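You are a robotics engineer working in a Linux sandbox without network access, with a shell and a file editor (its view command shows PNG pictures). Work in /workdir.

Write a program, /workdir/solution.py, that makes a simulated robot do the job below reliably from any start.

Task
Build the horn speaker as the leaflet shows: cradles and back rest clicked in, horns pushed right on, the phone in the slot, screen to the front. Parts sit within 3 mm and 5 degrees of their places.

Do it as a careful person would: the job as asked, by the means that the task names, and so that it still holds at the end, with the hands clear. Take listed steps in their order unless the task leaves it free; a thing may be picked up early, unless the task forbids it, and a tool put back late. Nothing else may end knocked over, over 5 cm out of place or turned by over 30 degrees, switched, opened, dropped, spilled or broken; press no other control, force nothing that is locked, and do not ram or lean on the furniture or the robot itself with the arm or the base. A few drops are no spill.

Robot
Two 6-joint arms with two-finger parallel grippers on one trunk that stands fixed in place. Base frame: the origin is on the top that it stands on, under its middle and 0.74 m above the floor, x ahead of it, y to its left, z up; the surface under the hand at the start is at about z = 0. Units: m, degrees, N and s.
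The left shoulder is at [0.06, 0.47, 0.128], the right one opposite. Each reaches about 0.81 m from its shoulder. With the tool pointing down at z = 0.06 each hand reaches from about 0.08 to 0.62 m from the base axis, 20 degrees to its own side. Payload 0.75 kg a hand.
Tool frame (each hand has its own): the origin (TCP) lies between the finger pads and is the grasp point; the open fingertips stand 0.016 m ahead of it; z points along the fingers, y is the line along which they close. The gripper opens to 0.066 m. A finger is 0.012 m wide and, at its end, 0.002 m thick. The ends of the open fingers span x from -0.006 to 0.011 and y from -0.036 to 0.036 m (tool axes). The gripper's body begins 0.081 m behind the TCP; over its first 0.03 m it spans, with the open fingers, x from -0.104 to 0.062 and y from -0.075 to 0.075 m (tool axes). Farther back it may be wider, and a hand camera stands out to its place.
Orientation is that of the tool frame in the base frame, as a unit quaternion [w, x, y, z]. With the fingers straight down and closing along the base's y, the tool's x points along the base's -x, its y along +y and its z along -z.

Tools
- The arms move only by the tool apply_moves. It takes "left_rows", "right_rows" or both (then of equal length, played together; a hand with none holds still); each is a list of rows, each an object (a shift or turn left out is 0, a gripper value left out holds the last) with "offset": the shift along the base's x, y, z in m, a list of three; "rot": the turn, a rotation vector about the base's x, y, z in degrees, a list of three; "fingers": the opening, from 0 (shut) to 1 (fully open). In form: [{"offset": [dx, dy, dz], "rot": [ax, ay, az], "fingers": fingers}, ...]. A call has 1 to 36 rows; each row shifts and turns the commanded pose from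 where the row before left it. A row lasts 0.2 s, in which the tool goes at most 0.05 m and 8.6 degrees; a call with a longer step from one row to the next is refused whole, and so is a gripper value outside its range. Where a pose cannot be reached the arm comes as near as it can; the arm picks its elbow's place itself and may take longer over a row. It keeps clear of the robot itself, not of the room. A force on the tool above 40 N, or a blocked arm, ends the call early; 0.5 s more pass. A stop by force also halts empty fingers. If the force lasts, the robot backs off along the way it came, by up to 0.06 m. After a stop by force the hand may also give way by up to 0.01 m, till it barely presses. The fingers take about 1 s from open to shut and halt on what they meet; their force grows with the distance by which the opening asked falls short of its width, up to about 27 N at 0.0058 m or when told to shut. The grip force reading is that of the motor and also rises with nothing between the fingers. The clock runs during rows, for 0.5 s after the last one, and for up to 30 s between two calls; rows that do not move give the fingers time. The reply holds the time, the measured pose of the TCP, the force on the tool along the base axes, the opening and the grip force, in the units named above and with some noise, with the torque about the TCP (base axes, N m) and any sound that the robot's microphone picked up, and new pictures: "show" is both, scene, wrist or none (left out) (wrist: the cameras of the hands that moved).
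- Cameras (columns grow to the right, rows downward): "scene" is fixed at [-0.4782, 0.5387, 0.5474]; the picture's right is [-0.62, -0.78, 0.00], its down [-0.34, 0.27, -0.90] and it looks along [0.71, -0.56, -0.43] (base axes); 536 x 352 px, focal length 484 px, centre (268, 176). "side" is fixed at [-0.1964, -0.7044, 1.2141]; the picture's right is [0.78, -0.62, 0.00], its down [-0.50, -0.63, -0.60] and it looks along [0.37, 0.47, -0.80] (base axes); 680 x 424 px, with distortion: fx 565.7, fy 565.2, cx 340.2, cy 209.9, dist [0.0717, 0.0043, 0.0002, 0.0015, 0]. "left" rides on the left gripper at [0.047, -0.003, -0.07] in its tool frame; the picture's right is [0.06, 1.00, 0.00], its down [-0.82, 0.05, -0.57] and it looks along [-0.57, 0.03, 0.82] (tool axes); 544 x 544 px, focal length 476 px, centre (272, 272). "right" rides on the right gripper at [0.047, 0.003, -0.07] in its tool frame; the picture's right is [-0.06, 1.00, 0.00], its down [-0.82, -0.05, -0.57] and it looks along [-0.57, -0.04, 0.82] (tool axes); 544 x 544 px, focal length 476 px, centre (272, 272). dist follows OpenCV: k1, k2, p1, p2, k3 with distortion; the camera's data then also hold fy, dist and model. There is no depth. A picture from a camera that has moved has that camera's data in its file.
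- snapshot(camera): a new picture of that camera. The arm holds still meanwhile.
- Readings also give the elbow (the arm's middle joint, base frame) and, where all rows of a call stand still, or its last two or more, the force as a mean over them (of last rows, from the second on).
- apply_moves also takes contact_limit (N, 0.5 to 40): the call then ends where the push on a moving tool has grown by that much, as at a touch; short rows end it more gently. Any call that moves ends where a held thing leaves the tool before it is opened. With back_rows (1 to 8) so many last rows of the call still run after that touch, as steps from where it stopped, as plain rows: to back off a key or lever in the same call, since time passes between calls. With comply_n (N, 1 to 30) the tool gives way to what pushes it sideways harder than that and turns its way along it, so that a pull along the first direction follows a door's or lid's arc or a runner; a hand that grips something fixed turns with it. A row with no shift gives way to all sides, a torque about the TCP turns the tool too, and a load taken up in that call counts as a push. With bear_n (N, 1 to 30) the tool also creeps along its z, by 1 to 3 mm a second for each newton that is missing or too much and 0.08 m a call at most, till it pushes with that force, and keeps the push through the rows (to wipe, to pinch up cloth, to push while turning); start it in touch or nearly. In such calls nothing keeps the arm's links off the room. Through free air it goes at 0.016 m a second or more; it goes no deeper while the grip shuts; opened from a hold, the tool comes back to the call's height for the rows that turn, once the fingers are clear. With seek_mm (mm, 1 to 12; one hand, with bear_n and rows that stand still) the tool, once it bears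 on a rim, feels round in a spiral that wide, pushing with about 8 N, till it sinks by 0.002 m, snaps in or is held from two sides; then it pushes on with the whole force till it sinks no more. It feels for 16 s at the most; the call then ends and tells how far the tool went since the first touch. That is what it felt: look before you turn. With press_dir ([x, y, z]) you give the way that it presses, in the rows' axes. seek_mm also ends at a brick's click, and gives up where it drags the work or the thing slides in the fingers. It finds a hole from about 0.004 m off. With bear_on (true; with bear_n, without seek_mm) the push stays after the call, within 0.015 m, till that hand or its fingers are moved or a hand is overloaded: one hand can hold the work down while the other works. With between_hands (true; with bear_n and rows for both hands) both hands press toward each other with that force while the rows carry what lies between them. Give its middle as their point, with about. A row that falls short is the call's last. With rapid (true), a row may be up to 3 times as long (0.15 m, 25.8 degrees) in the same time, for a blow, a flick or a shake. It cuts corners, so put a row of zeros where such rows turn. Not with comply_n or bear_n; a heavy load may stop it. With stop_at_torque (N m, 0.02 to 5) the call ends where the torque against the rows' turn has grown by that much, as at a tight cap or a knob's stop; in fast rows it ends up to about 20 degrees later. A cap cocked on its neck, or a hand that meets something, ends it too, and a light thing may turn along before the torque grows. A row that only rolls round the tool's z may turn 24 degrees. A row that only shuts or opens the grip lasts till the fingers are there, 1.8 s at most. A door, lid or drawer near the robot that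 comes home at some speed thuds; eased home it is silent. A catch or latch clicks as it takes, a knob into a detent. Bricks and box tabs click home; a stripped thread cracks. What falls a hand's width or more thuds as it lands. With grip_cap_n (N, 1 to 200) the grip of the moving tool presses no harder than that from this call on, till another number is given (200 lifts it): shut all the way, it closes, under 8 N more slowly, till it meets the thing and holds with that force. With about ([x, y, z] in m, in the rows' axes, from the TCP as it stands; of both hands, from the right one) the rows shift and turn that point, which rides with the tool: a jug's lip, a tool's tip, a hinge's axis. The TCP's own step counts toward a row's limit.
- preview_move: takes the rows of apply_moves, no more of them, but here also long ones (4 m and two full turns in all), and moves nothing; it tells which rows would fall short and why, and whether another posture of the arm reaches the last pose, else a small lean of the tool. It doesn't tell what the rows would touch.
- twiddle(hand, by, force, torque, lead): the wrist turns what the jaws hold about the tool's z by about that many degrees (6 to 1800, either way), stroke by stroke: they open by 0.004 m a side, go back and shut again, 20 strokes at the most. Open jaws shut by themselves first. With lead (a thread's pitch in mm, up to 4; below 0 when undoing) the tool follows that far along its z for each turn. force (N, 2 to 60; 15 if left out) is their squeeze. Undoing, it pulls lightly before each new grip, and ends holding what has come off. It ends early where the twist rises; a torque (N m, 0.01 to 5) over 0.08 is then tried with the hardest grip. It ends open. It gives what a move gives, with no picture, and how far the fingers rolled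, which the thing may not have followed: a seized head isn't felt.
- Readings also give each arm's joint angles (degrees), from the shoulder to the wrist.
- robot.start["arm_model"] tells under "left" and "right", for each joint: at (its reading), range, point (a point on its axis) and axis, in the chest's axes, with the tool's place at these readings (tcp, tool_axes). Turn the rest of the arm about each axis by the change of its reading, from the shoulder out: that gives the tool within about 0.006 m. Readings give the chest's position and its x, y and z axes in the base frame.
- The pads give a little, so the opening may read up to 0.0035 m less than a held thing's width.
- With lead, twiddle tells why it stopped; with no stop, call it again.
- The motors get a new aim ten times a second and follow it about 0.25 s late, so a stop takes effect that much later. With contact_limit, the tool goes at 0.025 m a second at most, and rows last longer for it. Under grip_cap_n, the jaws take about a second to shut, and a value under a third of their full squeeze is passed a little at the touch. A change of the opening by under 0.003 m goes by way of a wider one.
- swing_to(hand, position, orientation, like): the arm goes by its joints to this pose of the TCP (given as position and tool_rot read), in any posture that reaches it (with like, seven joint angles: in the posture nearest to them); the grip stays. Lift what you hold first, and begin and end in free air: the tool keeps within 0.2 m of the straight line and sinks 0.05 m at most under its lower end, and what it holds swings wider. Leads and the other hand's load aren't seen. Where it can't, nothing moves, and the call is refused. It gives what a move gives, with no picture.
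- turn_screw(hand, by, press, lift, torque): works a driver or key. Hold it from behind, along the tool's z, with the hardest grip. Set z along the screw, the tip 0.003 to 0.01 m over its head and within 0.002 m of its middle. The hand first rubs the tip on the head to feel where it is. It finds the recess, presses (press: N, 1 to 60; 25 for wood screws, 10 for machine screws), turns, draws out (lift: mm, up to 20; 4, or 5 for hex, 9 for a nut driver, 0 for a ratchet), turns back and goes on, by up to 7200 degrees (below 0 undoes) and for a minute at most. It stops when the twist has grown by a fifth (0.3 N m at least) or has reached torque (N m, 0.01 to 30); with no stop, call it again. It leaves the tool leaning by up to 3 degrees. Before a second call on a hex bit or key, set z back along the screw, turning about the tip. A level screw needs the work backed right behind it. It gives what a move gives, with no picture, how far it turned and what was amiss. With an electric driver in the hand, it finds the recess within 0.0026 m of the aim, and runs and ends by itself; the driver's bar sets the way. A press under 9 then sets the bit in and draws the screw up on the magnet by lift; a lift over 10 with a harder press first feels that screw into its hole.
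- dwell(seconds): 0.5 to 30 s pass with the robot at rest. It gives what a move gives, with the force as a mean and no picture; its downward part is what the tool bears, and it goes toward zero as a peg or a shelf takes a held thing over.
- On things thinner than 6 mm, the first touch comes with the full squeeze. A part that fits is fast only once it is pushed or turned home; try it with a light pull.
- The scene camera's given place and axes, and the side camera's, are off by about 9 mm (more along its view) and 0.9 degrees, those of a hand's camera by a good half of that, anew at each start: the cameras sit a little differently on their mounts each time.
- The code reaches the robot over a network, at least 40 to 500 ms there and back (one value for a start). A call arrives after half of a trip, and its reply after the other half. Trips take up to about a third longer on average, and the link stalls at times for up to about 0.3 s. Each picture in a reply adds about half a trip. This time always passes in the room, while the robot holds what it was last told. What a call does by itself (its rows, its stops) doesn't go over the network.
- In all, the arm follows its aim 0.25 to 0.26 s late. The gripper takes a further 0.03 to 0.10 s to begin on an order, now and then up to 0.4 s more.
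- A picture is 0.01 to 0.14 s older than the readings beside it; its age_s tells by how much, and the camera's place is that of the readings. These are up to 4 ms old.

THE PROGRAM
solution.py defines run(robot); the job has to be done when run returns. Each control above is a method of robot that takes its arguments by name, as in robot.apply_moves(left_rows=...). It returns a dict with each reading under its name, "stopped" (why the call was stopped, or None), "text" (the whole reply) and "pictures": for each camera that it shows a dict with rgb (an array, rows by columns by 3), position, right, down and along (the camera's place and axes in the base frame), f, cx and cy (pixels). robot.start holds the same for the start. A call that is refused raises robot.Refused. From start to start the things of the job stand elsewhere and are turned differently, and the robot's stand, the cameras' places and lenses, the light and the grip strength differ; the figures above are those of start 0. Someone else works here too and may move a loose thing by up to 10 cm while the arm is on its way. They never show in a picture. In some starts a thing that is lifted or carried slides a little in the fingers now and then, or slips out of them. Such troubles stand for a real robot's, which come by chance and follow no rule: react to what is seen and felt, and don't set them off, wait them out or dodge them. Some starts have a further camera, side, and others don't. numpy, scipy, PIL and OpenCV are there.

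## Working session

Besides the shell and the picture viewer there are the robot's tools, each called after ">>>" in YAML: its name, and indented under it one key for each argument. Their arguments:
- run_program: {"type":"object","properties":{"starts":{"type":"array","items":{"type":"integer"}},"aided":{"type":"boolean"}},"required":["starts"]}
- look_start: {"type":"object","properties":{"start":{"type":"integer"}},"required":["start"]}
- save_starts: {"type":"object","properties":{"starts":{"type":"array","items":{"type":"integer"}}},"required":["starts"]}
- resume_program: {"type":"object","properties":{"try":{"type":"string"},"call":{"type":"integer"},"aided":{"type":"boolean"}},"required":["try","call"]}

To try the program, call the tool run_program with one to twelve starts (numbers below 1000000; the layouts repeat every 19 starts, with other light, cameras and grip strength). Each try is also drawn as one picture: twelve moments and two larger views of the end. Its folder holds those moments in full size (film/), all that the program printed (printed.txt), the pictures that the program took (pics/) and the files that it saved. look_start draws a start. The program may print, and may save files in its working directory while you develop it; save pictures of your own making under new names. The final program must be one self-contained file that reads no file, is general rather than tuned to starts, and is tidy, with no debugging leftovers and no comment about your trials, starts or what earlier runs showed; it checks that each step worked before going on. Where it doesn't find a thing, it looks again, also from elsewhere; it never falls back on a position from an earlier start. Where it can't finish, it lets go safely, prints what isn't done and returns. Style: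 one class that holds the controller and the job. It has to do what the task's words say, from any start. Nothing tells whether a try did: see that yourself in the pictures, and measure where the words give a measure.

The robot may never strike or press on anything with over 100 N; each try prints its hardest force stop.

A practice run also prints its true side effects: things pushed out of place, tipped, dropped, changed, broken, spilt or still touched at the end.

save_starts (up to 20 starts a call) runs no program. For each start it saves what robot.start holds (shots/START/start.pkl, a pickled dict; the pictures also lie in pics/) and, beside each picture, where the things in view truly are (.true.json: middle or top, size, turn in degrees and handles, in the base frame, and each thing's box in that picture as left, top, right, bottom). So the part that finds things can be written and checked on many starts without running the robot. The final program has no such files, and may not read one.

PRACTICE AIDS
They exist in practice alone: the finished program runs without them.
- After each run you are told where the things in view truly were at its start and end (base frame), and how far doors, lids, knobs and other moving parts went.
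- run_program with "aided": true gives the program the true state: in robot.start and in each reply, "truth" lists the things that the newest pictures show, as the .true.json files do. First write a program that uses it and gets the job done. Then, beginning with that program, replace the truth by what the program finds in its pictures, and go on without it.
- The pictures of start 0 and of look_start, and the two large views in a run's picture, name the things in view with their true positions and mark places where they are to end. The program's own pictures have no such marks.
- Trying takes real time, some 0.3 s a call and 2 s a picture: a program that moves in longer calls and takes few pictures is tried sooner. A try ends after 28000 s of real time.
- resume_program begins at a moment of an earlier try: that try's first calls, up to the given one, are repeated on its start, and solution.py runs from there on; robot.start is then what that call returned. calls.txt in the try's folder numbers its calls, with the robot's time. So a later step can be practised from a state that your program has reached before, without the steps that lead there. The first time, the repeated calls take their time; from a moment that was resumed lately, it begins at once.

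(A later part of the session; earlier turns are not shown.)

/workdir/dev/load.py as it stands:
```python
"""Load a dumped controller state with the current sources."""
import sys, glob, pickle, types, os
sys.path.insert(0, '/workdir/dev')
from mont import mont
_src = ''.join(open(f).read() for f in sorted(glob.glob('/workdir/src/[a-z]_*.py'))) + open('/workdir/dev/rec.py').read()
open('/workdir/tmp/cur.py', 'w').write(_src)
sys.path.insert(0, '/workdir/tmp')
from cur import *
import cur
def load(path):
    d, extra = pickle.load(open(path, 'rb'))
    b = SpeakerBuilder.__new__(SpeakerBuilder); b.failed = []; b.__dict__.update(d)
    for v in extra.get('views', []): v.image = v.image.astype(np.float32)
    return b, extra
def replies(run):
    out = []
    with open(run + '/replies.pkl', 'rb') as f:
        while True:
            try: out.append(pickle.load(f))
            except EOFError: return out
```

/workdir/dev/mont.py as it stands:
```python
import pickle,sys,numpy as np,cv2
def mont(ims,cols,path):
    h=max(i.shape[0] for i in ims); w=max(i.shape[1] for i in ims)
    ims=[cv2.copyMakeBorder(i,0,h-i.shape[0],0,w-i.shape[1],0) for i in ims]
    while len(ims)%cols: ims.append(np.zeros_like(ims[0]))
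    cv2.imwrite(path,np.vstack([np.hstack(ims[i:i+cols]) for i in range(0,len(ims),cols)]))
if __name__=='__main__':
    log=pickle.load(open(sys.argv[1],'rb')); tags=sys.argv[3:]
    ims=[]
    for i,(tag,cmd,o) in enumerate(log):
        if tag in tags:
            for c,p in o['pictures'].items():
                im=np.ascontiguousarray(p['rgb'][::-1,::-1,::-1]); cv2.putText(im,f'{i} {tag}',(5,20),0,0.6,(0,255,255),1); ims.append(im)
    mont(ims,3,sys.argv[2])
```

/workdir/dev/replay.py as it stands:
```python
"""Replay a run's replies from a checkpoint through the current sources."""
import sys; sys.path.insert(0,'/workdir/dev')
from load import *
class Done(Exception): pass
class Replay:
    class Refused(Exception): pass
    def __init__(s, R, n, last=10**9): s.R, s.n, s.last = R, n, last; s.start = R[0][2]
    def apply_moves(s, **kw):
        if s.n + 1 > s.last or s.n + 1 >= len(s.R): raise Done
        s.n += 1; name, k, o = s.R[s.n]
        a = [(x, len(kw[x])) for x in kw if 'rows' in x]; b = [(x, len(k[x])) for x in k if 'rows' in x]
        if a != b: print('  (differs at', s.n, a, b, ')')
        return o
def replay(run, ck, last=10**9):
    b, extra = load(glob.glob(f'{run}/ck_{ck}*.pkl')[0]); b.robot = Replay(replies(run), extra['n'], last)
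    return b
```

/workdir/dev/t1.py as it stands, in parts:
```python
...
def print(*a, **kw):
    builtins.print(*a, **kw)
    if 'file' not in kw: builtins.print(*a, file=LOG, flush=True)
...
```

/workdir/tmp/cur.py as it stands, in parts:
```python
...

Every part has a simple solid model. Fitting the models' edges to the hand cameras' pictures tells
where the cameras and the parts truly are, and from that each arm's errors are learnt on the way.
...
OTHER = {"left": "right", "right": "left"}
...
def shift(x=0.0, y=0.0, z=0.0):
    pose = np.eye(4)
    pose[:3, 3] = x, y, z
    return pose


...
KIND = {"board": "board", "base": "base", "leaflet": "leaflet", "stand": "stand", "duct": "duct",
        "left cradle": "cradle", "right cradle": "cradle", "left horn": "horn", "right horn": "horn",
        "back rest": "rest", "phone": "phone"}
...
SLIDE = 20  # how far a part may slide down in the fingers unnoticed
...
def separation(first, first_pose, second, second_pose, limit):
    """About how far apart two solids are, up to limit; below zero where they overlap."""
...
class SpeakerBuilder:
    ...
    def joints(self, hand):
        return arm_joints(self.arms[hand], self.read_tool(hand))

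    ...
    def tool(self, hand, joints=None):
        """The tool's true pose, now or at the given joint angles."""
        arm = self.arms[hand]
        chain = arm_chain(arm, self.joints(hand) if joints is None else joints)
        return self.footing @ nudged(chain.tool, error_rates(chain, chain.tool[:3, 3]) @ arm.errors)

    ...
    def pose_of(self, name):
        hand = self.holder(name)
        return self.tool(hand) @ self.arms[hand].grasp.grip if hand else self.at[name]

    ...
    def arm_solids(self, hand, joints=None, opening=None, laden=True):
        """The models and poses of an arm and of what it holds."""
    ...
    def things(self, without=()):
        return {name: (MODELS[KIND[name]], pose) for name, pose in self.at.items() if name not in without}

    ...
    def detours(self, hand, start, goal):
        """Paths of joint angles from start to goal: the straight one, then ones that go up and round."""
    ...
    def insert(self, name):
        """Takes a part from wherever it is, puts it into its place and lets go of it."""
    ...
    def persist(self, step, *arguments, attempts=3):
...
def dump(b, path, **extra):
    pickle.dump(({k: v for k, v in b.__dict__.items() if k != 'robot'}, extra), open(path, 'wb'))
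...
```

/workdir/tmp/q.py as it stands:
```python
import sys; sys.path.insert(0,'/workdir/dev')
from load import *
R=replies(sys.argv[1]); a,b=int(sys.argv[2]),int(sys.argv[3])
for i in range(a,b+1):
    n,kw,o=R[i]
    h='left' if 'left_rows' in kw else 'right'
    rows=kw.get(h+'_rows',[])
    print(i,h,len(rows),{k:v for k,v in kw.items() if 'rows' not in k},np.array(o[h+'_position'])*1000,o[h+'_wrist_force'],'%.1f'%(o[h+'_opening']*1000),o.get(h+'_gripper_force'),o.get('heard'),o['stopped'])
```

```bash
cd /workdir; tail -32 runs/034_start28/notes.txt; cat > tmp/d28.py <<'EOF'
import sys; sys.path.insert(0,'/workdir/dev')
from replay import *
b=replay('runs/034_start28','06')
op=b.plan
def plan(hand,goal,opening=None):
    try: return op(hand,goal,opening)
    except RuntimeError:
        print('PLAN FAIL',hand,b.joints(hand),goal)
        dump(b,'tmp/d28.pkl',goal=goal,hand=hand) if False else pickle.dump(({k:v for k,v in b.__dict__.items() if k not in('robot','plan')},dict(goal=goal,hand=hand)),open('tmp/d28.pkl','wb'))
        raise Done
b.plan=plan
try: b.persist(b.mount,'right horn',attempts=10)
except Done: pass
EOF
python3 tmp/d28.py
```

```text
   present 0.60 260 [-37.6   -0.69  41.14   0.39 -96.92  -0.95] [0.89 0.93]
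Trying again: the right horn has slid too far in the fingers.
   ==== checkpoint 06_right_horn call 180 t 463
   right horn right left cost 0.0 2.1 [41.35  0.16  7.28] [-0.99  0.01  0.12] 0 [26.  0.  0.] [-0.17  0.98  0.  ] 66.0
Trying again: the right arm finds no free way.
   ==== checkpoint 07_right_horn call 181 t 475
   right horn right left cost 0.0 5.0 [41.35  0.16  7.28] [-0.99  0.01  0.12] 0 [26. -0.  0.] [-0.17 -0.98  0.  ] 66.0
Trying again: the right arm finds no free way.
   ==== checkpoint 08_right_horn call 181 t 475
   right horn right left cost 0.0 5.1 [41.35  0.16  7.28] [-0.99  0.01  0.12] 0 [26.  0.  0.] [-0.17  0.98  0.  ] 66.0
Trying again: the right arm finds no free way.
   ==== checkpoint 09_right_horn call 181 t 475
   right horn right left cost 0.0 8.0 [41.35  0.16  7.28] [-0.99  0.01  0.12] 0 [26. -0.  0.] [-0.17 -0.98  0.  ] 66.0
Trying again: the right arm finds no free way.
   ==== checkpoint 10_right_horn call 181 t 475
   right horn right left cost 0.0 8.1 [41.35  0.16  7.28] [-0.99  0.01  0.12] 0 [26.  0.  0.] [-0.17  0.98  0.  ] 66.0
Trying again: the right arm finds no free way.
   ==== checkpoint 11_right_horn call 181 t 475
   right horn right left cost 0.0 11.0 [41.35  0.16  7.28] [-0.99  0.01  0.12] 0 [26. -0.  0.] [-0.17 -0.98  0.  ] 66.0
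Trying again: the right arm finds no free way.
   ==== checkpoint 12_right_horn call 181 t 475
   right horn right left cost 0.0 11.1 [41.35  0.16  7.28] [-0.99  0.01  0.12] 0 [26.  0.  0.] [-0.17 -0.98  0.  ] 66.0
Trying again: the right arm finds no free way.
   ==== checkpoint 13_right_horn call 181 t 475
   right horn right left cost 0.0 14.0 [41.35  0.16  7.28] [-0.99  0.01  0.12] 0 [26. -0.  0.] [-0.17 -0.98  0.  ] 66.0
Trying again: the right arm finds no free way.
   ==== checkpoint 14_right_horn call 181 t 475
   right horn right left cost 0.0 14.1 [41.35  0.16  7.28] [-0.99  0.01  0.12] 0 [26.  0.  0.] [-0.17  0.98  0.  ] 66.0
Giving up: the right arm finds no free way.
   ==== checkpoint 15_end call 181 t 475
   set down [-130.   -215.     46.52] [-0. -1.  0.] 5.6
Not done: the right horn isn't mounted; the back rest isn't mounted; the phone isn't mounted; the duct isn't quite in its place; a tab isn't clicked in.
   right horn right left cost 0.0 2.1 [41.35  0.16  7.28] [-0.99  0.01  0.12] 0 [26.  0.  0.] [-0.17  0.98  0.  ] 66.0
PLAN FAIL right [ 69.28  10.19 101.86   3.26  65.04 -22.58] [  66.13    5.68   80.23   18.98   53.04 -119.74]
```

```bash
cd /workdir; grep -h " cost " runs/03[34]_start*/notes.txt runs/033_start*/printed.txt 2>/dev/null | sed 's/cost [0-9.]* [0-9.]* //' | sort | uniq -c | sort -k2,3 -k1nr | awk '{$1=$1};1' | head -90
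```

```text
14 back rest left left [ 0. 0. 95.] [ 0. 0. -1.] 64.0 [ 0. 0. 95.] [ 0. 0. -1.] 64.0
2 back rest left right [ 0. 0. 65.] [-0.98 0. -0.17] 64.0 [ 0. 0. 95.] [ 0. 0. -1.] 64.0
2 back rest left right [ 0. 0. 65.] [-0.98 0. -0.17] 64.0 [ 0. 0. 95.] [ 0.17 0. -0.98] 64.0
1 back rest left right [ 0. 0. 40.] [-0.94 0. 0.34] 64.0 [ 0. 0. 95.] [ 0.17 0. -0.98] 64.0
1 back rest left right [ 0. 0. 40.] [-1. 0. 0.] 58.0 [ 0. 0. 95.] [ 0.17 0. -0.98] 64.0
1 back rest left right [ 0. 0. 65.] [-1. 0. -0.] 64.0 [ 0. 0. 95.] [ 0. 0. -1.] 64.0
1 back rest right left [ 0. 0. 52.] [-0.98 0. 0.17] 64.0 [ 0. 0. 95.] [ 0. 0. -1.] 64.0
1 back rest right left [ 0. 0. 65.] [-0.98 0. -0.17] 64.0 [ 0. 0. 95.] [ 0.17 0. -0.98] 64.0
1 back rest right right [-0.51 -0.29 96.89] [-0.04 -0. -1. ] 0 [-0.51 -0.29 96.89] [-0.04 -0. -1. ] 64.0
11 duct left left [ 0. 0. -2.] [ 0. 0. -1.] 64.0 [ 0. 0. -2.] [ 0. 0. -1.] 64.0
11 duct left left [ 0. -0. -2.] [ 0. -0. -1.] 64.0 [ 0. -0. -2.] [ 0. -0. -1.] 64.0
1 duct left left [ 0. -15. -2.] [ 0. 0.17 -0.98] 52.0 [ 0. -15. -2.] [ 0. 0.17 -0.98] 64.0
1 duct left left [ 0. 0. -2.] [ 0. -0.34 -0.94] 64.0 [ 0. 0. -2.] [ 0. -0.34 -0.94] 64.0
1 duct left left [ 0. 0. -2.] [ 0. 0. -1.] 58.0 [ 0. 0. -2.] [ 0. 0. -1.] 64.0
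9 left cradle right right [ 0. 0. 17.] [ 0. 0. -1.] 20.0 [ 0. 0. 17.] [ 0. 0. -1.] 26.0
9 left cradle right right [ 0. 0. 17.] [-0.17 0. -0.98] 26.0 [ 0. 0. 17.] [-0.17 0. -0.98] 26.0
3 left cradle right right [ 0. 0. 17.] [-0.17 0. -0.98] 20.0 [ 0. 0. 17.] [-0.17 0. -0.98] 26.0
1 left cradle right right [ 0. 0. 17.] [ 0.17 0. -0.98] 26.0 [ 0. 0. 17.] [ 0.17 0. -0.98] 26.0
1 left cradle right right [-0. 0. 17.] [ 0.17 0. -0.98] 26.0 [-0. 0. 17.] [ 0.17 0. -0.98] 26.0
22 left horn left left [26. 0. 0.] [ 0. 0. -1.] 66.0 [26. 0. 0.] [ 0. 0. -1.] 66.0
2 left horn left left [26. -0. 0.] [ 0. -1. 0.] 64.0 [26. -0. 0.] [ 0. -1. 0.] 66.0
1 left horn left left [24.81 -0.92 0.23] [-0. -1. -0.01] 0 [24.81 -0.92 0.23] [-0. -1. -0.01] 66.0
1 left horn left left [25.71 0. 0.01] [-0. 0. -1.] 0 [25.71 0. 0.01] [-0. 0. -1.] 66.0
1 left horn left left [26. 0. 0.] [-0.5 0. -0.87] 66.0 [26. 0. 0.] [-0.5 0. -0.87] 58.0
1 left horn left left [26. -0. 0.] [ 0. -1. 0.] 66.0 [26. -0. 0.] [ 0. -1. 0.] 66.0
1 left horn left left [27.33 -0.06 -0.67] [ 0.01 -0. -1. ] 0 [27.33 -0.06 -0.67] [ 0.01 -0. -1. ] 66.0
9 phone left left [ 0. 0. 98.] [ 0. -0. -1.] 28.0 [ 0. 0. 98.] [ 0. -0. -1.] 28.0
1 phone left left [ 0. -0. 98.] [ 0. -0.17 -0.98] 28.0 [ 0. -0. 98.] [ 0. -0.17 -0.98] 28.0
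1 phone left right [-0. 0. 62.] [-1. 0. -0.] 66.0 [ 0. 0. 98.] [ 0. 0.17 -0.98] 28.0
6 phone right right [ 0. 0. 98.] [ 0. 0. -1.] 28.0 [ 0. 0. 98.] [ 0. 0. -1.] 28.0
3 phone right right [ 0. 0. 98.] [ 0. 0.17 -0.98] 28.0 [ 0. 0. 98.] [ 0. 0.17 -0.98] 28.0
22 right cradle right right [ 0. 0. 17.] [ 0. 0. -1.] 20.0 [ 0. 0. 17.] [ 0. 0. -1.] 26.0
18 right horn right right [26. 0. 0.] [ 0. 0. -1.] 66.0 [26. 0. 0.] [ 0. 0. -1.] 66.0
4 right horn right left [41.35 0.16 7.28] [-0.99 0.01 0.12] 0 [26. 0. 0.] [-0.17 0.98 0. ] 66.0
4 right horn right left [41.35 0.16 7.28] [-0.99 0.01 0.12] 0 [26. -0. 0.] [-0.17 -0.98 0. ] 66.0
2 right horn right right [26. 0. 0.] [ 0.17 0. -0.98] 66.0 [26. 0. 0.] [ 0.17 0. -0.98] 66.0
2 right horn right right [26. -0. 0.] [ 0. -1. 0.] 66.0 [26. -0. 0.] [ 0. -1. 0.] 66.0
1 right horn right left [41.35 0.16 7.28] [-0.99 0.01 0.12] 0 [26. 0. 0.] [-0.17 -0.98 0. ] 66.0
1 right horn right right [26. 0. 0.] [ 0. 0. -1.] 66.0 [26. 0. 0.] [ 0. 0. -1.] 58.0
1 right horn right right [26. 0. 0.] [ 0. 0. -1.] 66.0 [26. 0. 0.] [ 0. 0. -1.] 64.0
1 right horn right right [27.56 0.09 -1.4 ] [ 0. -0. -1.] 0 [27.56 0.09 -1.4 ] [ 0. -0. -1.] 66.0
```

```bash
cd /workdir; cat > tmp/d28b.py <<'EOF'
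import sys; sys.path.insert(0,'/workdir/dev')
from replay import *
b,e=load('tmp/d28.pkl'); hand=e['hand']; goal=e['goal']
part=b.arms[hand].part
obst={**b.things(),**{'o '+k:v for k,v in b.arm_solids(OTHER[hand]).items()}}
def room(j):
    s=b.arm_solids(hand,j); s['slid']=(s[part][0],shift(z=-SLIDE)@s[part][1])
    return {(k,o):separation(*v,*w,17) for k,v in s.items() for o,w in obst.items()}
for nm,j in (('start',b.joints(hand)),('goal',goal)):
    print(nm,b.tool(hand,j)[:3,3],{k:round(v,1) for k,v in room(j).items() if v<17})
print(b.pose_of(part))
for n,path in enumerate(b.detours(hand,b.joints(hand),goal)):
    if n>8: break
    print(n,len(path))
    for i,j in enumerate(path):
        r={k:round(v,1) for k,v in room(j).items() if v<7}
        if r and n in(0,1,2,3): print('   ',i,b.tool(hand,j)[:3,3],r)
EOF
python3 tmp/d28b.py; ls runs/034_start28/ | head -60
```

```text
start [   1.25 -112.22  116.59] {('right horn', 'board'): np.float64(5.1), ('right horn', 'base'): np.float64(0.4), ('right horn', 'right cradle'): np.float64(9.4), ('right horn', 'duct'): np.float64(-0.3), ('slid', 'board'): np.float64(-10.9), ('slid', 'base'): np.float64(-8.6), ('slid', 'right cradle'): np.float64(13.5), ('slid', 'duct'): np.float64(6.9)}
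goal [ 21.7    8.92 300.53] {}
[[   0.01   -1.      0.01    0.68]
 [  -0.1    -0.01   -0.99 -106.18]
 [   0.99    0.01   -0.1    63.31]
 [   0.      0.      0.      1.  ]]
0 17
    0 [   2.45 -102.75  124.46] {('right horn', 'base'): np.float64(6.9), ('right horn', 'right cradle'): np.float64(-2.9), ('right horn', 'duct'): np.float64(-16.4), ('slid', 'board'): np.float64(-7.4), ('slid', 'base'): np.float64(-12.0), ('slid', 'right cradle'): np.float64(-1.0), ('slid', 'duct'): np.float64(-7.4)}
    1 [  3.69 -93.51 132.75] {('right horn', 'right cradle'): np.float64(-12.4), ('right horn', 'duct'): np.float64(-21.7), ('slid', 'board'): np.float64(-1.6), ('slid', 'base'): np.float64(-5.7), ('slid', 'right cradle'): np.float64(-11.4), ('slid', 'duct'): np.float64(-17.6)}
    2 [  4.94 -84.49 141.45] {('right horn', 'right cradle'): np.float64(-15.3), ('right horn', 'duct'): np.float64(-19.2), ('slid', 'board'): np.float64(3.1), ('slid', 'base'): np.float64(-0.0), ('slid', 'right cradle'): np.float64(-17.7), ('slid', 'duct'): np.float64(-24.5)}
    3 [  6.22 -75.73 150.55] {('right horn', 'right cradle'): np.float64(-14.3), ('right horn', 'duct'): np.float64(-18.2), ('slid', 'base'): np.float64(4.6), ('slid', 'right cradle'): np.float64(-17.5), ('slid', 'duct'): np.float64(-21.5)}
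    4 [  7.5  -67.24 160.04] {('right horn', 'right cradle'): np.float64(-11.9), ('right horn', 'duct'): np.float64(-20.0), ('slid', 'right cradle'): np.float64(-19.3), ('slid', 'duct'): np.float64(-16.2)}
    5 [  8.79 -59.03 169.91] {('right horn', 'right cradle'): np.float64(-5.5), ('right horn', 'duct'): np.float64(-24.2), ('slid', 'right cradle'): np.float64(-14.2), ('slid', 'duct'): np.float64(-19.0)}
    6 [ 10.08 -51.12 180.16] {('right horn', 'right cradle'): np.float64(1.0), ('right horn', 'duct'): np.float64(-18.0), ('slid', 'right cradle'): np.float64(-5.3), ('slid', 'duct'): np.float64(-27.2), ('slid', 'left horn'): np.float64(3.2)}
    7 [ 11.37 -43.52 190.76] {('right horn', 'right cradle'): np.float64(6.8), ('right horn', 'duct'): np.float64(-18.0), ('slid', 'right cradle'): np.float64(2.3), ('slid', 'duct'): np.float64(-21.9)}
    8 [ 12.64 -36.24 201.72] {('right horn', 'duct'): np.float64(-11.5), ('slid', 'duct'): np.float64(-18.4)}
    9 [ 13.9  -29.3  213.01] {('right horn', 'duct'): np.float64(-0.7), ('slid', 'duct'): np.float64(-16.5)}
    10 [ 15.14 -22.71 224.64] {('right horn', 'duct'): np.float64(4.9), ('slid', 'duct'): np.float64(-5.9)}
    11 [ 16.34 -16.48 236.57] {('slid', 'duct'): np.float64(3.8)}
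1 19
    0 [   1.32 -112.01  128.25] {('right horn', 'duct'): np.float64(-5.4), ('slid', 'board'): np.float64(-3.2), ('slid', 'base'): np.float64(-7.8), ('slid', 'duct'): np.float64(3.1)}
    1 [   1.24 -112.22  140.  ] {('right horn', 'duct'): np.float64(-10.2), ('slid', 'base'): np.float64(3.7), ('slid', 'duct'): np.float64(-1.7)}
    2 [   2.2  -103.22  146.64] {('right horn', 'right cradle'): np.float64(-4.4), ('right horn', 'duct'): np.float64(-16.2), ('slid', 'right cradle'): np.float64(-3.0), ('slid', 'duct'): np.float64(-17.0)}
    3 [  3.2  -94.38 153.68] {('right horn', 'right cradle'): np.float64(-9.9), ('right horn', 'duct'): np.float64(-18.2), ('slid', 'right cradle'): np.float64(-11.3), ('slid', 'duct'): np.float64(-20.6)}
    4 [  4.24 -85.73 161.09] {('right horn', 'right cradle'): np.float64(-5.5), ('right horn', 'duct'): np.float64(-23.3), ('slid', 'right cradle'): np.float64(-14.3), ('slid', 'duct'): np.float64(-18.1)}
    5 [  5.33 -77.27 168.88] {('right horn', 'right cradle'): np.float64(-0.4), ('right horn', 'duct'): np.float64(-24.5), ('slid', 'right cradle'): np.float64(-15.0), ('slid', 'duct'): np.float64(-16.5)}
    6 [  6.45 -69.01 177.04] {('right horn', 'right cradle'): np.float64(4.4), ('right horn', 'duct'): np.float64(-18.8), ('slid', 'right cradle'): np.float64(-14.0), ('slid', 'duct'): np.float64(-17.6)}
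    7 [  7.62 -60.99 185.56] {('right horn', 'duct'): np.float64(-12.3), ('slid', 'right cradle'): np.float64(-8.1), ('slid', 'duct'): np.float64(-27.1)}
    8 [  8.82 -53.2  194.43] {('right horn', 'duct'): np.float64(-12.4), ('slid', 'right cradle'): np.float64(-2.7), ('slid', 'duct'): np.float64(-22.3)}
    9 [ 10.04 -45.66 203.65] {('right horn', 'duct'): np.float64(-9.3), ('slid', 'right cradle'): np.float64(4.4), ('slid', 'duct'): np.float64(-17.8)}
    10 [ 11.29 -38.39 213.2 ] {('right horn', 'duct'): np.float64(-0.2), ('slid', 'duct'): np.float64(-19.1)}
    11 [ 12.57 -31.39 223.08] {('slid', 'duct'): np.float64(-10.1)}
    12 [ 13.86 -24.68 233.27] {('slid', 'duct'): np.float64(0.4)}
2 22
    0 [   1.36 -111.88  131.51] {('right horn', 'duct'): np.float64(-6.9), ('slid', 'board'): np.float64(0.0), ('slid', 'base'): np.float64(-4.6), ('slid', 'duct'): np.float64(1.6)}
    1 [   1.25 -112.22  146.59] {('right horn', 'right cradle'): np.float64(6.2), ('right horn', 'duct'): np.float64(-9.5), ('slid', 'duct'): np.float64(-4.5)}
    2 [   1.37 -111.88  161.53] {('right horn', 'right cradle'): np.float64(5.3), ('right horn', 'duct'): np.float64(-13.9), ('slid', 'right cradle'): np.float64(6.2), ('slid', 'duct'): np.float64(-10.7)}
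    3 [   1.25 -112.22  176.59] {('right horn', 'duct'): np.float64(-14.0), ('slid', 'right cradle'): np.float64(5.3), ('slid', 'duct'): np.float64(-9.7)}
    4 [   1.25 -112.22  190.  ] {('right horn', 'duct'): np.float64(-3.7), ('slid', 'right cradle'): np.float64(4.7), ('slid', 'duct'): np.float64(-14.5)}
    5 [   1.81 -103.95  193.86] {('right horn', 'duct'): np.float64(0.0), ('slid', 'duct'): np.float64(-16.9)}
    6 [  2.44 -95.75 198.08] {('right horn', 'duct'): np.float64(3.2), ('slid', 'duct'): np.float64(-16.2)}
    7 [  3.14 -87.63 202.65] {('right horn', 'duct'): np.float64(5.8), ('slid', 'duct'): np.float64(-13.6)}
    8 [  3.92 -79.63 207.57] {('slid', 'duct'): np.float64(-11.3)}
    9 [  4.79 -71.74 212.83] {('slid', 'duct'): np.float64(-8.9)}
    10 [  5.73 -63.98 218.44] {('slid', 'duct'): np.float64(-6.4)}
    11 [  6.75 -56.37 224.38] {('slid', 'duct'): np.float64(-4.4)}
    12 [  7.86 -48.92 230.64] {('slid', 'duct'): np.float64(-2.9)}
    13 [  9.05 -41.64 237.23] {('slid', 'duct'): np.float64(3.6)}
3 26
    0 [   1.36 -111.88  131.51] {('right horn', 'duct'): np.float64(-6.9), ('slid', 'board'): np.float64(0.0), ('slid', 'base'): np.float64(-4.6), ('slid', 'duct'): np.float64(1.6)}
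    1 [   1.25 -112.22  146.59] {('right horn', 'right cradle'): np.float64(6.2), ('right horn', 'duct'): np.float64(-9.5), ('slid', 'duct'): np.float64(-4.5)}
    2 [   1.37 -111.88  161.53] {('right horn', 'right cradle'): np.float64(5.3), ('right horn', 'duct'): np.float64(-13.9), ('slid', 'right cradle'): np.float64(6.2), ('slid', 'duct'): np.float64(-10.7)}
    3 [   1.25 -112.22  176.59] {('right horn', 'duct'): np.float64(-14.0), ('slid', 'right cradle'): np.float64(5.3), ('slid', 'duct'): np.float64(-9.7)}
    4 [   1.37 -111.87  191.55] {('right horn', 'duct'): np.float64(-2.2), ('slid', 'right cradle'): np.float64(6.2), ('slid', 'duct'): np.float64(-14.7)}
    5 [   1.25 -112.22  206.59] {('slid', 'duct'): np.float64(-6.6)}
    6 [   1.38 -111.83  217.72] {('slid', 'duct'): np.float64(3.9)}
4 32
5 24
6 25
7 29
8 35
calls.txt
ck_01_left_cradle.pkl
ck_02_right_cradle.pkl
ck_03_duct.pkl
ck_04_left_horn.pkl
ck_05_right_horn.pkl
ck_06_right_horn.pkl
ck_07_right_horn.pkl
ck_08_right_horn.pkl
ck_09_right_horn.pkl
ck_10_right_horn.pkl
ck_11_right_horn.pkl
ck_12_right_horn.pkl
ck_13_right_horn.pkl
ck_14_right_horn.pkl
ck_15_end.pkl
film
film.png
m01_left_cradle_29_0.jpg
m01_left_cradle_45_0.jpg
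m01_left_cradle_45_1.jpg
m01_left_cradle_45_2.jpg
m02_right_cradle_62_0.jpg
m02_right_cradle_77_0.jpg
m02_right_cradle_77_1.jpg
m02_right_cradle_77_2.jpg
m03_duct_110_0.jpg
m03_duct_110_1.jpg
m03_duct_110_2.jpg
m03_duct_94_0.jpg
m04_left_horn_131_0.jpg
m04_left_horn_144_0.jpg
m04_left_horn_144_1.jpg
m05_right_horn_170_0.jpg
m05_right_horn_180_0.jpg
m05_right_horn_180_1.jpg
m15_end_183_0.jpg
notes.txt
pics
printed.txt
replies.pkl
solution.py
```

```bash
cd /workdir; sed -n 1,400p runs/034_start30/notes.txt | awk '/03_duct/{p=1} p' | head -120
```

```text
   ==== checkpoint 03_duct call 92 t 247
   duct left left cost 0.2 0.1 [ 0. -0. -2.] [ 0. -0. -1.] 64.0 [ 0. -0. -2.] [ 0. -0. -1.] 64.0
   pick 0.92 275 [ 0.3   0.44 -0.2  -0.13 -0.29 -0.06]
   present 0.85 1221 [ 0.36 -0.19 -0.69  0.41  0.22 -0.27] [0.81 0.84 0.93]
   above [ 1.39  2.07 32.09  0.12 -0.16 -0.09]
   slide [ 1.4   0.27 29.09 -0.36 -0.16 -0.05] [-0.62 -1.93  7.9 ] False 2
   slide [ 1.41 -0.25 28.41 -0.52 -0.31 -0.04] [-0.06 -1.   11.8 ] False 2
   seen 0.86
   glance [ 1.13 -0.53 25.19  5.79 -1.45 -0.18]
   feel [-0.3   2.37 24.06  7.09 -0.95 -0.09] [0.17 1.72 0.39] 0
   slide [-0.07  1.86 24.32  6.28 -1.11 -0.03] [ 1.24 -3.35  4.2 ] True 1
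   seen 0.85
   glance [-0.05  1.5  25.01  6.82 -0.99 -0.06]
   feel [-0.37 -0.01 15.19  6.09 -0.75  0.05] [ 0.75 -3.28  0.08] 0
   slide [-1.27 -1.    1.24  0.91 -0.07  0.08] [ 2.55 -3.7   3.  ] False 0
   slide [-1.24 -0.37  0.32 -0.23  0.05  0.08] [ 0.24 -3.59  2.8 ] False 0
   seen 0.82
   glance [-0.78 -0.31  0.36 -0.23  0.02  0.12]
   result 0.86 [ 0.1  -1.39  0.12 -0.02 -0.16  0.05] t 346 clicks 1
   ==== checkpoint 04_left_horn call 133 t 346
   left horn left left cost 0.3 1.2 [26.  0.  0.] [ 0.  0. -1.] 66.0 [26.  0.  0.] [ 0.  0. -1.] 66.0
   pick 1.00 79 [ 0.24  0.51  0.15  0.05 -0.1  -0.15]
   present 0.68 187 [ 1.11  0.04 -0.45 -0.06 -0.11  0.43] [0.96 0.89]
   before [ 1.25 40.14 -0.58  0.31  0.29 -0.29]
   before [-0.34 34.35 -1.01  0.25  0.11  0.17]
   before [-0.78 34.74  2.37 -0.57  0.08 -0.22]
   before [-1.19 35.34 -2.41  0.24  0.26  0.03]
   seen 0.78
   on 27.75 [ 0.21 32.25 -1.91  0.56 -0.04  0.2 ] [ 0.14 -4.94 69.64] [-1.22  4.02 -0.39] 1
Trying again: the left horn didn't go into its place.
   ==== checkpoint 05_left_horn call 158 t 399
   left horn left left cost 0.0 3.9 [27.33 -0.06 -0.67] [ 0.01 -0.   -1.  ] 0 [27.33 -0.06 -0.67] [ 0.01 -0.   -1.  ] 66.0
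   present 0.72 213 [ 0.26  0.05  0.05 -0.18 -0.23 -0.02] [0.92 0.92]
   before [-1.2  41.15 -2.37  0.03 -0.07 -0.01]
   before [-0.71 37.22 -0.99  0.26  0.03 -0.05]
   before [ 0.15 34.79 -1.53  0.1   0.03  0.11]
   before [ 0.36 33.03  1.3  -0.15 -0.05 -0.07]
   seen 0.79
   on 27.75 [-0.7  24.75 -0.11  0.75  0.04  0.59] [ 0.06 -1.46 69.81] [-0.67  3.15  1.37] 0
   seen 0.81
   on 19.75 [ 0.43 18.52 -0.36  0.41 -0.08  0.33] [-0.04 -2.51 69.8 ] [-0.56  3.51  1.04] 0
   seen 0.79
   on 9 [-0.42  7.77  0.13  0.81 -0.24 -0.  ] [-0.08 -3.34 69.82] [-0.45  3.11  0.43] 0
   seen 0.83
   on 0.5 [-0.42  0.01  0.5   0.09 -0.09 -0.07] [ 0.03 -3.94 69.26] [-0.78  5.4   2.48] 0
   result 0.98 [-0.81  1.02 -1.73 -3.3   0.01  0.11] t 440 clicks 1
   ==== checkpoint 06_right_horn call 185 t 440
   right horn right right cost 0.5 1.3 [26.  0.  0.] [ 0.17  0.   -0.98] 66.0 [26.  0.  0.] [ 0.17  0.   -0.98] 66.0
   pick 1.00 94 [-0.11  0.02  0.28  0.18 -0.12 -0.08]
   present 0.78 243 [-1.42  0.1  -1.13  0.32 -0.94  0.02] [0.94 0.79]
   before [ -0.71 -42.68  -0.7   -0.2    0.15  -0.1 ]
   before [  0.75 -35.55   0.    -0.02  -0.04  -0.13]
   before [ -0.98 -34.4   -0.48   0.24   0.22  -0.34]
   seen 0.87
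   on 27.75 [  0.31 -29.63  -0.63  -1.22  -0.13  -0.07] [-0.04 -1.64 70.12] [-0.41 -1.93 -0.79] 0
   seen 0.80
   on 19.75 [  0.05 -25.58  -2.74   1.14  -0.05  -0.14] [-0.49  0.86 71.06] [-0.58 -4.42  1.  ] 0
   seen 0.83
   on 9 [  0.83 -14.41  -4.23   0.99  -0.29   0.42] [-0.49  0.86 71.06] [-0.14 -3.47  0.33] 0
   seen 0.75
   on 0.5 [-0.39 -0.76 -2.3   1.44 -0.15  0.6 ] [-0.49  0.86 71.06] [-0.14 -2.33 -0.8 ] 0
   result 0.44 [-0.52  0.7   1.48  0.43 -0.19  0.71] t 510 clicks 0
Trying again: the right horn doesn't sit in its place.
   ==== checkpoint 07_right_horn call 220 t 510
   hunt right horn [ -13.86 -104.16   54.88] [-0.06  1.    0.06] 0.18 2.05 198
   hunt right horn [  -5.84 -106.91   42.09] [-0.11  0.14  0.98] 0.12 4.15 284
   hunt right horn [ -2.2  -95.98  59.96] [ 0.26  0.95 -0.17] 0.12 4.63 208
   hunt right horn [   3.2  -114.9    46.48] [0.04 1.   0.05] 0.11 4.29 261
   hunt right horn [  2.88 -94.93  40.29] [-0.35 -0.02  0.93] 0.10 3.83 126
   hunt right horn [  0.91 157.82  49.09] [-0.16  0.99  0.03] 0.13 2.36 166
   hunt right horn [ -2.79 132.96  60.28] [ 0.42 -0.9   0.07] 0.18 3.20 182
Trying again: the right horn is nowhere to be seen.
   ==== checkpoint 08_right_horn call 279 t 750
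   hunt right horn [  2.72 -92.68  42.54] [-0.35  0.94  0.02] 0.12 2.37 101
   hunt right horn [   5.04 -101.61   65.26] [0.25 0.96 0.11] 0.16 3.64 275
   hunt right horn [  2.67 -99.49  49.27] [-0.11  0.93 -0.36] 0.13 3.80 307
   hunt right horn [ -11.09 -101.32   36.34] [-0.23  0.04 -0.97] 0.13 5.05 188
   hunt right horn [  15.05 -104.67   60.21] [ 0.92  0.37 -0.14] 0.15 3.03 380
   hunt right horn [ -4.43 159.72  46.03] [-0.12 -0.08  0.99] 0.20 2.45 236
   hunt right horn [ 21.32 155.66  67.56] [0.72 0.67 0.15] 0.14 2.89 224
Trying again: the right horn is nowhere to be seen.
   ==== checkpoint 09_right_horn call 338 t 985
   hunt right horn [  -6.64 -105.71   40.9 ] [-0.16  0.99 -0.01] 0.20 2.33 196
   hunt right horn [   0.65 -100.72   62.5 ] [ 0.19  0.98 -0.1 ] 0.15 4.18 251
   hunt right horn [  -5.6  -107.42   40.17] [-0.14  0.98 -0.1 ] 0.17 4.82 409
   hunt right horn [ -4.33 -95.59  38.42] [-0.33  0.94  0.12] 0.10 4.25 139
   hunt right horn [  -4.16 -106.65   44.23] [-0.16  0.19  0.97] 0.12 3.90 264
   hunt right horn [ -7.87 149.1   46.54] [-0.29  0.96  0.03] 0.11 2.23 107
   hunt right horn [ -6.98 156.12  36.24] [-0.11  0.02  0.99] 0.17 3.31 176
Trying again: the right horn is nowhere to be seen.
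   ==== checkpoint 10_right_horn call 397 t 1205
   hunt right horn [  -9.84 -105.23   42.81] [-0.11  0.99  0.03] 0.18 2.30 166
   hunt right horn [  0.11 -96.92  38.48] [-0.25 -0.09  0.96] 0.13 3.79 163
   hunt right horn [  5.6  -87.62  65.64] [ 0.76  0.64 -0.11] 0.11 3.99 315
   hunt right horn [  -3.35 -107.3    42.88] [-0.19  0.98 -0.1 ] 0.17 4.60 403
   hunt right horn [  0.02 -93.48  54.69] [0.08 1.   0.  ] 0.15 3.32 287
   hunt right horn [  0.55 158.41  37.25] [-0.21  0.18  0.96] 0.13 2.56 135
   hunt right horn [  1.   156.35  52.73] [0.13 0.99 0.1 ] 0.15 2.83 228
Trying again: the right horn is nowhere to be seen.
   ==== checkpoint 11_right_horn call 456 t 1429
   hunt right horn [  -6.45 -106.78   43.55] [-0.14  0.99 -0.09] 0.19 2.37 238
   hunt right horn [  2.72 -90.26  42.78] [-0.38  0.93  0.02] 0.12 4.02 168
   hunt right horn [ -0.04 -88.64  56.69] [ 0.33  0.94 -0.05] 0.15 4.36 234
   hunt right horn [ -1.28 -88.19  66.78] [0.74 0.1  0.67] 0.15 4.51 359
   hunt right horn [  -4.92 -104.91   72.67] [0.21 0.5  0.84] 0.14 3.10 246
   hunt right horn [ 13.7  161.09  46.97] [ 0.05  0.99 -0.09] 0.20 2.13 235
   hunt right horn [ -7.38 139.92  57.48] [ 0.92  0.38 -0.08] 0.05 2.70 84
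Trying again: the right horn is nowhere to be seen.
   ==== checkpoint 12_right_horn call 515 t 1650
   hunt right horn [  0.27 -96.76  37.17] [-0.26  0.96  0.1 ] 0.18 2.32 120
   hunt right horn [  -6.94 -106.59   43.33] [-0.13  0.99 -0.09] 0.20 4.32 427
   hunt right horn [  -1.21 -101.34   36.92] [-0.21  0.97  0.11] 0.16 4.79 208
   hunt right horn [  4.38 -96.63  59.87] [0.37 0.92 0.11] 0.12 4.22 202
   hunt right horn [  -4.66 -108.02   70.33] [ 0.25 -0.68  0.69] 0.10 3.40 176
   hunt right horn [ 12.13 158.27  49.78] [ 0.03  1.   -0.08] 0.23 2.14 268
   hunt right horn [ -1.62 158.9   41.1 ] [-0.19 -0.98 -0.1 ] 0.16 3.90 239
Trying again: the right horn is nowhere to be seen.
   ==== checkpoint 13_right_horn call 574 t 1891
   hunt right horn [  -1.18 -103.46   36.54] [-0.23  0.97 -0.08] 0.19 2.26 241
   hunt right horn [  2.77 -94.39  38.88] [-0.36  0.93  0.05] 0.10 4.14 147
```

```bash
cd /workdir; python3 tmp/q.py runs/034_start30 196 221; ls runs/034_start30/pics | sed -n 40,75p | tr '\n' ' '; cat tmp/m.py
```

```text
196 right 14 {} [ 177.8 -156.   125.3] [-1.1, -2.3, -0.4] 49.0 28.2 None None
197 right 5 {'contact_limit': 10} [ 176.5 -153.4   94.1] [0.4, 0.4, 1.1] 49.0 27.9 None None
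198 left 15 {} [183.4  36.2 191. ] [-0.3, 2.4, -0.8] 66.1 0.1 None None
199 left 1 {'show': 'wrist'} [183.8  35.6 191. ] [-0.5, 2.2, -1.1] 66.1 0.2 None None
200 right 1 {'show': 'wrist'} [ 175.8 -154.    93.2] [-0.1, -0.4, 0.8] 49.0 27.7 None None
201 right 4 {} [ 176.2 -152.4   85.9] [0.9, -0.6, 0.9] 49.0 27.6 None None
202 right 5 {} [ 177.7 -145.4   86.7] [-0.1, -2.2, -0.7] 49.0 27.5 None None
203 right 1 {} [ 176.2 -144.3   86.4] [0.0, -2.1, -0.3] 49.0 28.3 None None
204 right 3 {} [ 177.7 -138.5   86.6] [-1.3, -2.0, -0.4] 49.0 28.2 None None
205 left 1 {'show': 'wrist'} [183.7  34.5 192.1] [-0.4, 2.1, -0.9] 66.1 0.1 pop None
206 right 1 {'show': 'wrist'} [ 177.5 -138.1   86.5] [-0.7, -1.7, 0.2] 49.0 28.2 None None
207 right 5 {} [ 176.8 -132.1   88. ] [-0.4, -4.7, 1.3] 49.0 28.0 None None
208 left 1 {'show': 'wrist'} [183.5  33.8 192.1] [-0.4, 1.9, -0.3] 66.1 0.1 None None
209 right 1 {'show': 'wrist'} [ 176.8 -131.6   87.8] [0.2, -3.7, 0.7] 49.0 28.0 None None
210 right 7 {} [ 178.4 -123.5   85.4] [-1.1, -8.0, 0.7] 49.0 27.8 None None
211 left 1 {'show': 'wrist'} [183.6  33.5 192.4] [-0.7, 1.9, -1.2] 66.1 0.0 None None
212 right 1 {'show': 'wrist'} [ 177.5 -120.2   86.1] [0.2, -2.2, -0.1] 49.0 27.5 None None
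213 right 7 {} [ 176.2 -107.7   88.1] [-0.4, -1.9, -0.5] 49.0 27.7 None None
214 left 1 {'show': 'wrist'} [183.6  33.2 192.5] [-0.6, 0.2, 0.5] 66.1 0.1 None None
215 right 1 {'show': 'wrist'} [ 176.2 -107.4   88.3] [-0.7, -2.6, -0.4] 49.0 27.8 None None
216 right 3 {} [ 176.2 -106.8   88.4] [-1.2, -2.3, -0.9] 49.0 28.1 None None
217 right 3 {} [ 175.6 -105.5   88.7] [0.1, -1.2, 0.0] 66.1 0.0 None None
218 right 8 {} [ 173.6 -113.7  140.6] [-0.3, -0.2, -1.7] 66.1 0.0 None None
219 left 1 {'show': 'wrist'} [183.5  32.8 192.4] [0.4, 0.8, 0.1] 66.1 0.0 None None
220 right 1 {'show': 'wrist'} [ 173.7 -113.6  141.1] [1.1, 0.8, -1.2] 66.1 0.0 None None
221 left 16 {} [228.4 357.1 257. ] [1.1, -0.8, 0.8] 66.1 0.0 None None
076_left.png 077_right.json 077_right.png 081_right.json 081_right.png 094_left.json 094_left.png 097_left.json 097_left.png 098_right.json 098_right.png 116_left.json 116_left.png 117_right.json 117_right.png 121_left.json 121_left.png 134_right.json 134_right.png 137_right.json 137_right.png 139_left.json 139_left.png 145_right.json 145_right.png 146_left.json 146_left.png 150_right.json 150_right.png 151_left.json 151_left.png 155_right.json 155_right.png 156_left.json 156_left.png 163_left.json import sys,cv2; sys.path.insert(0,'/workdir/dev')
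from mont import mont
size=int(sys.argv[1]); cols=int(sys.argv[2])
mont([cv2.resize(cv2.imread(f),(size,size),interpolation=cv2.INTER_AREA) for f in sys.argv[3:]],cols,'/workdir/tmp/v.png')
```

```bash
cd /workdir; ls runs/034_start30/pics | grep png | sed -n 28,50p | tr '\n' ' '; cat > tmp/v30.py <<'EOF'
import sys; sys.path.insert(0,'/workdir/dev')
from load import *
R=replies('runs/034_start30'); ims=[]
for i in (199,205,208,211,214,219):
    im=R[i][2]['pictures']['left']['rgb'][::-1,::-1,::-1]
    ims.append(cv2.resize(np.ascontiguousarray(im),(520,520)))
mont(ims,3,'/workdir/tmp/v.png')
EOF
python3 tmp/v30.py
```

```text
121_left.png 134_right.png 137_right.png 139_left.png 145_right.png 146_left.png 150_right.png 151_left.png 155_right.png 156_left.png 163_left.png 164_right.png 168_left.png 179_right.png 180_left.png 186_right.png 187_left.png 195_right.png 196_left.png 202_right.png 203_left.png 205_right.png 206_left.png 
```

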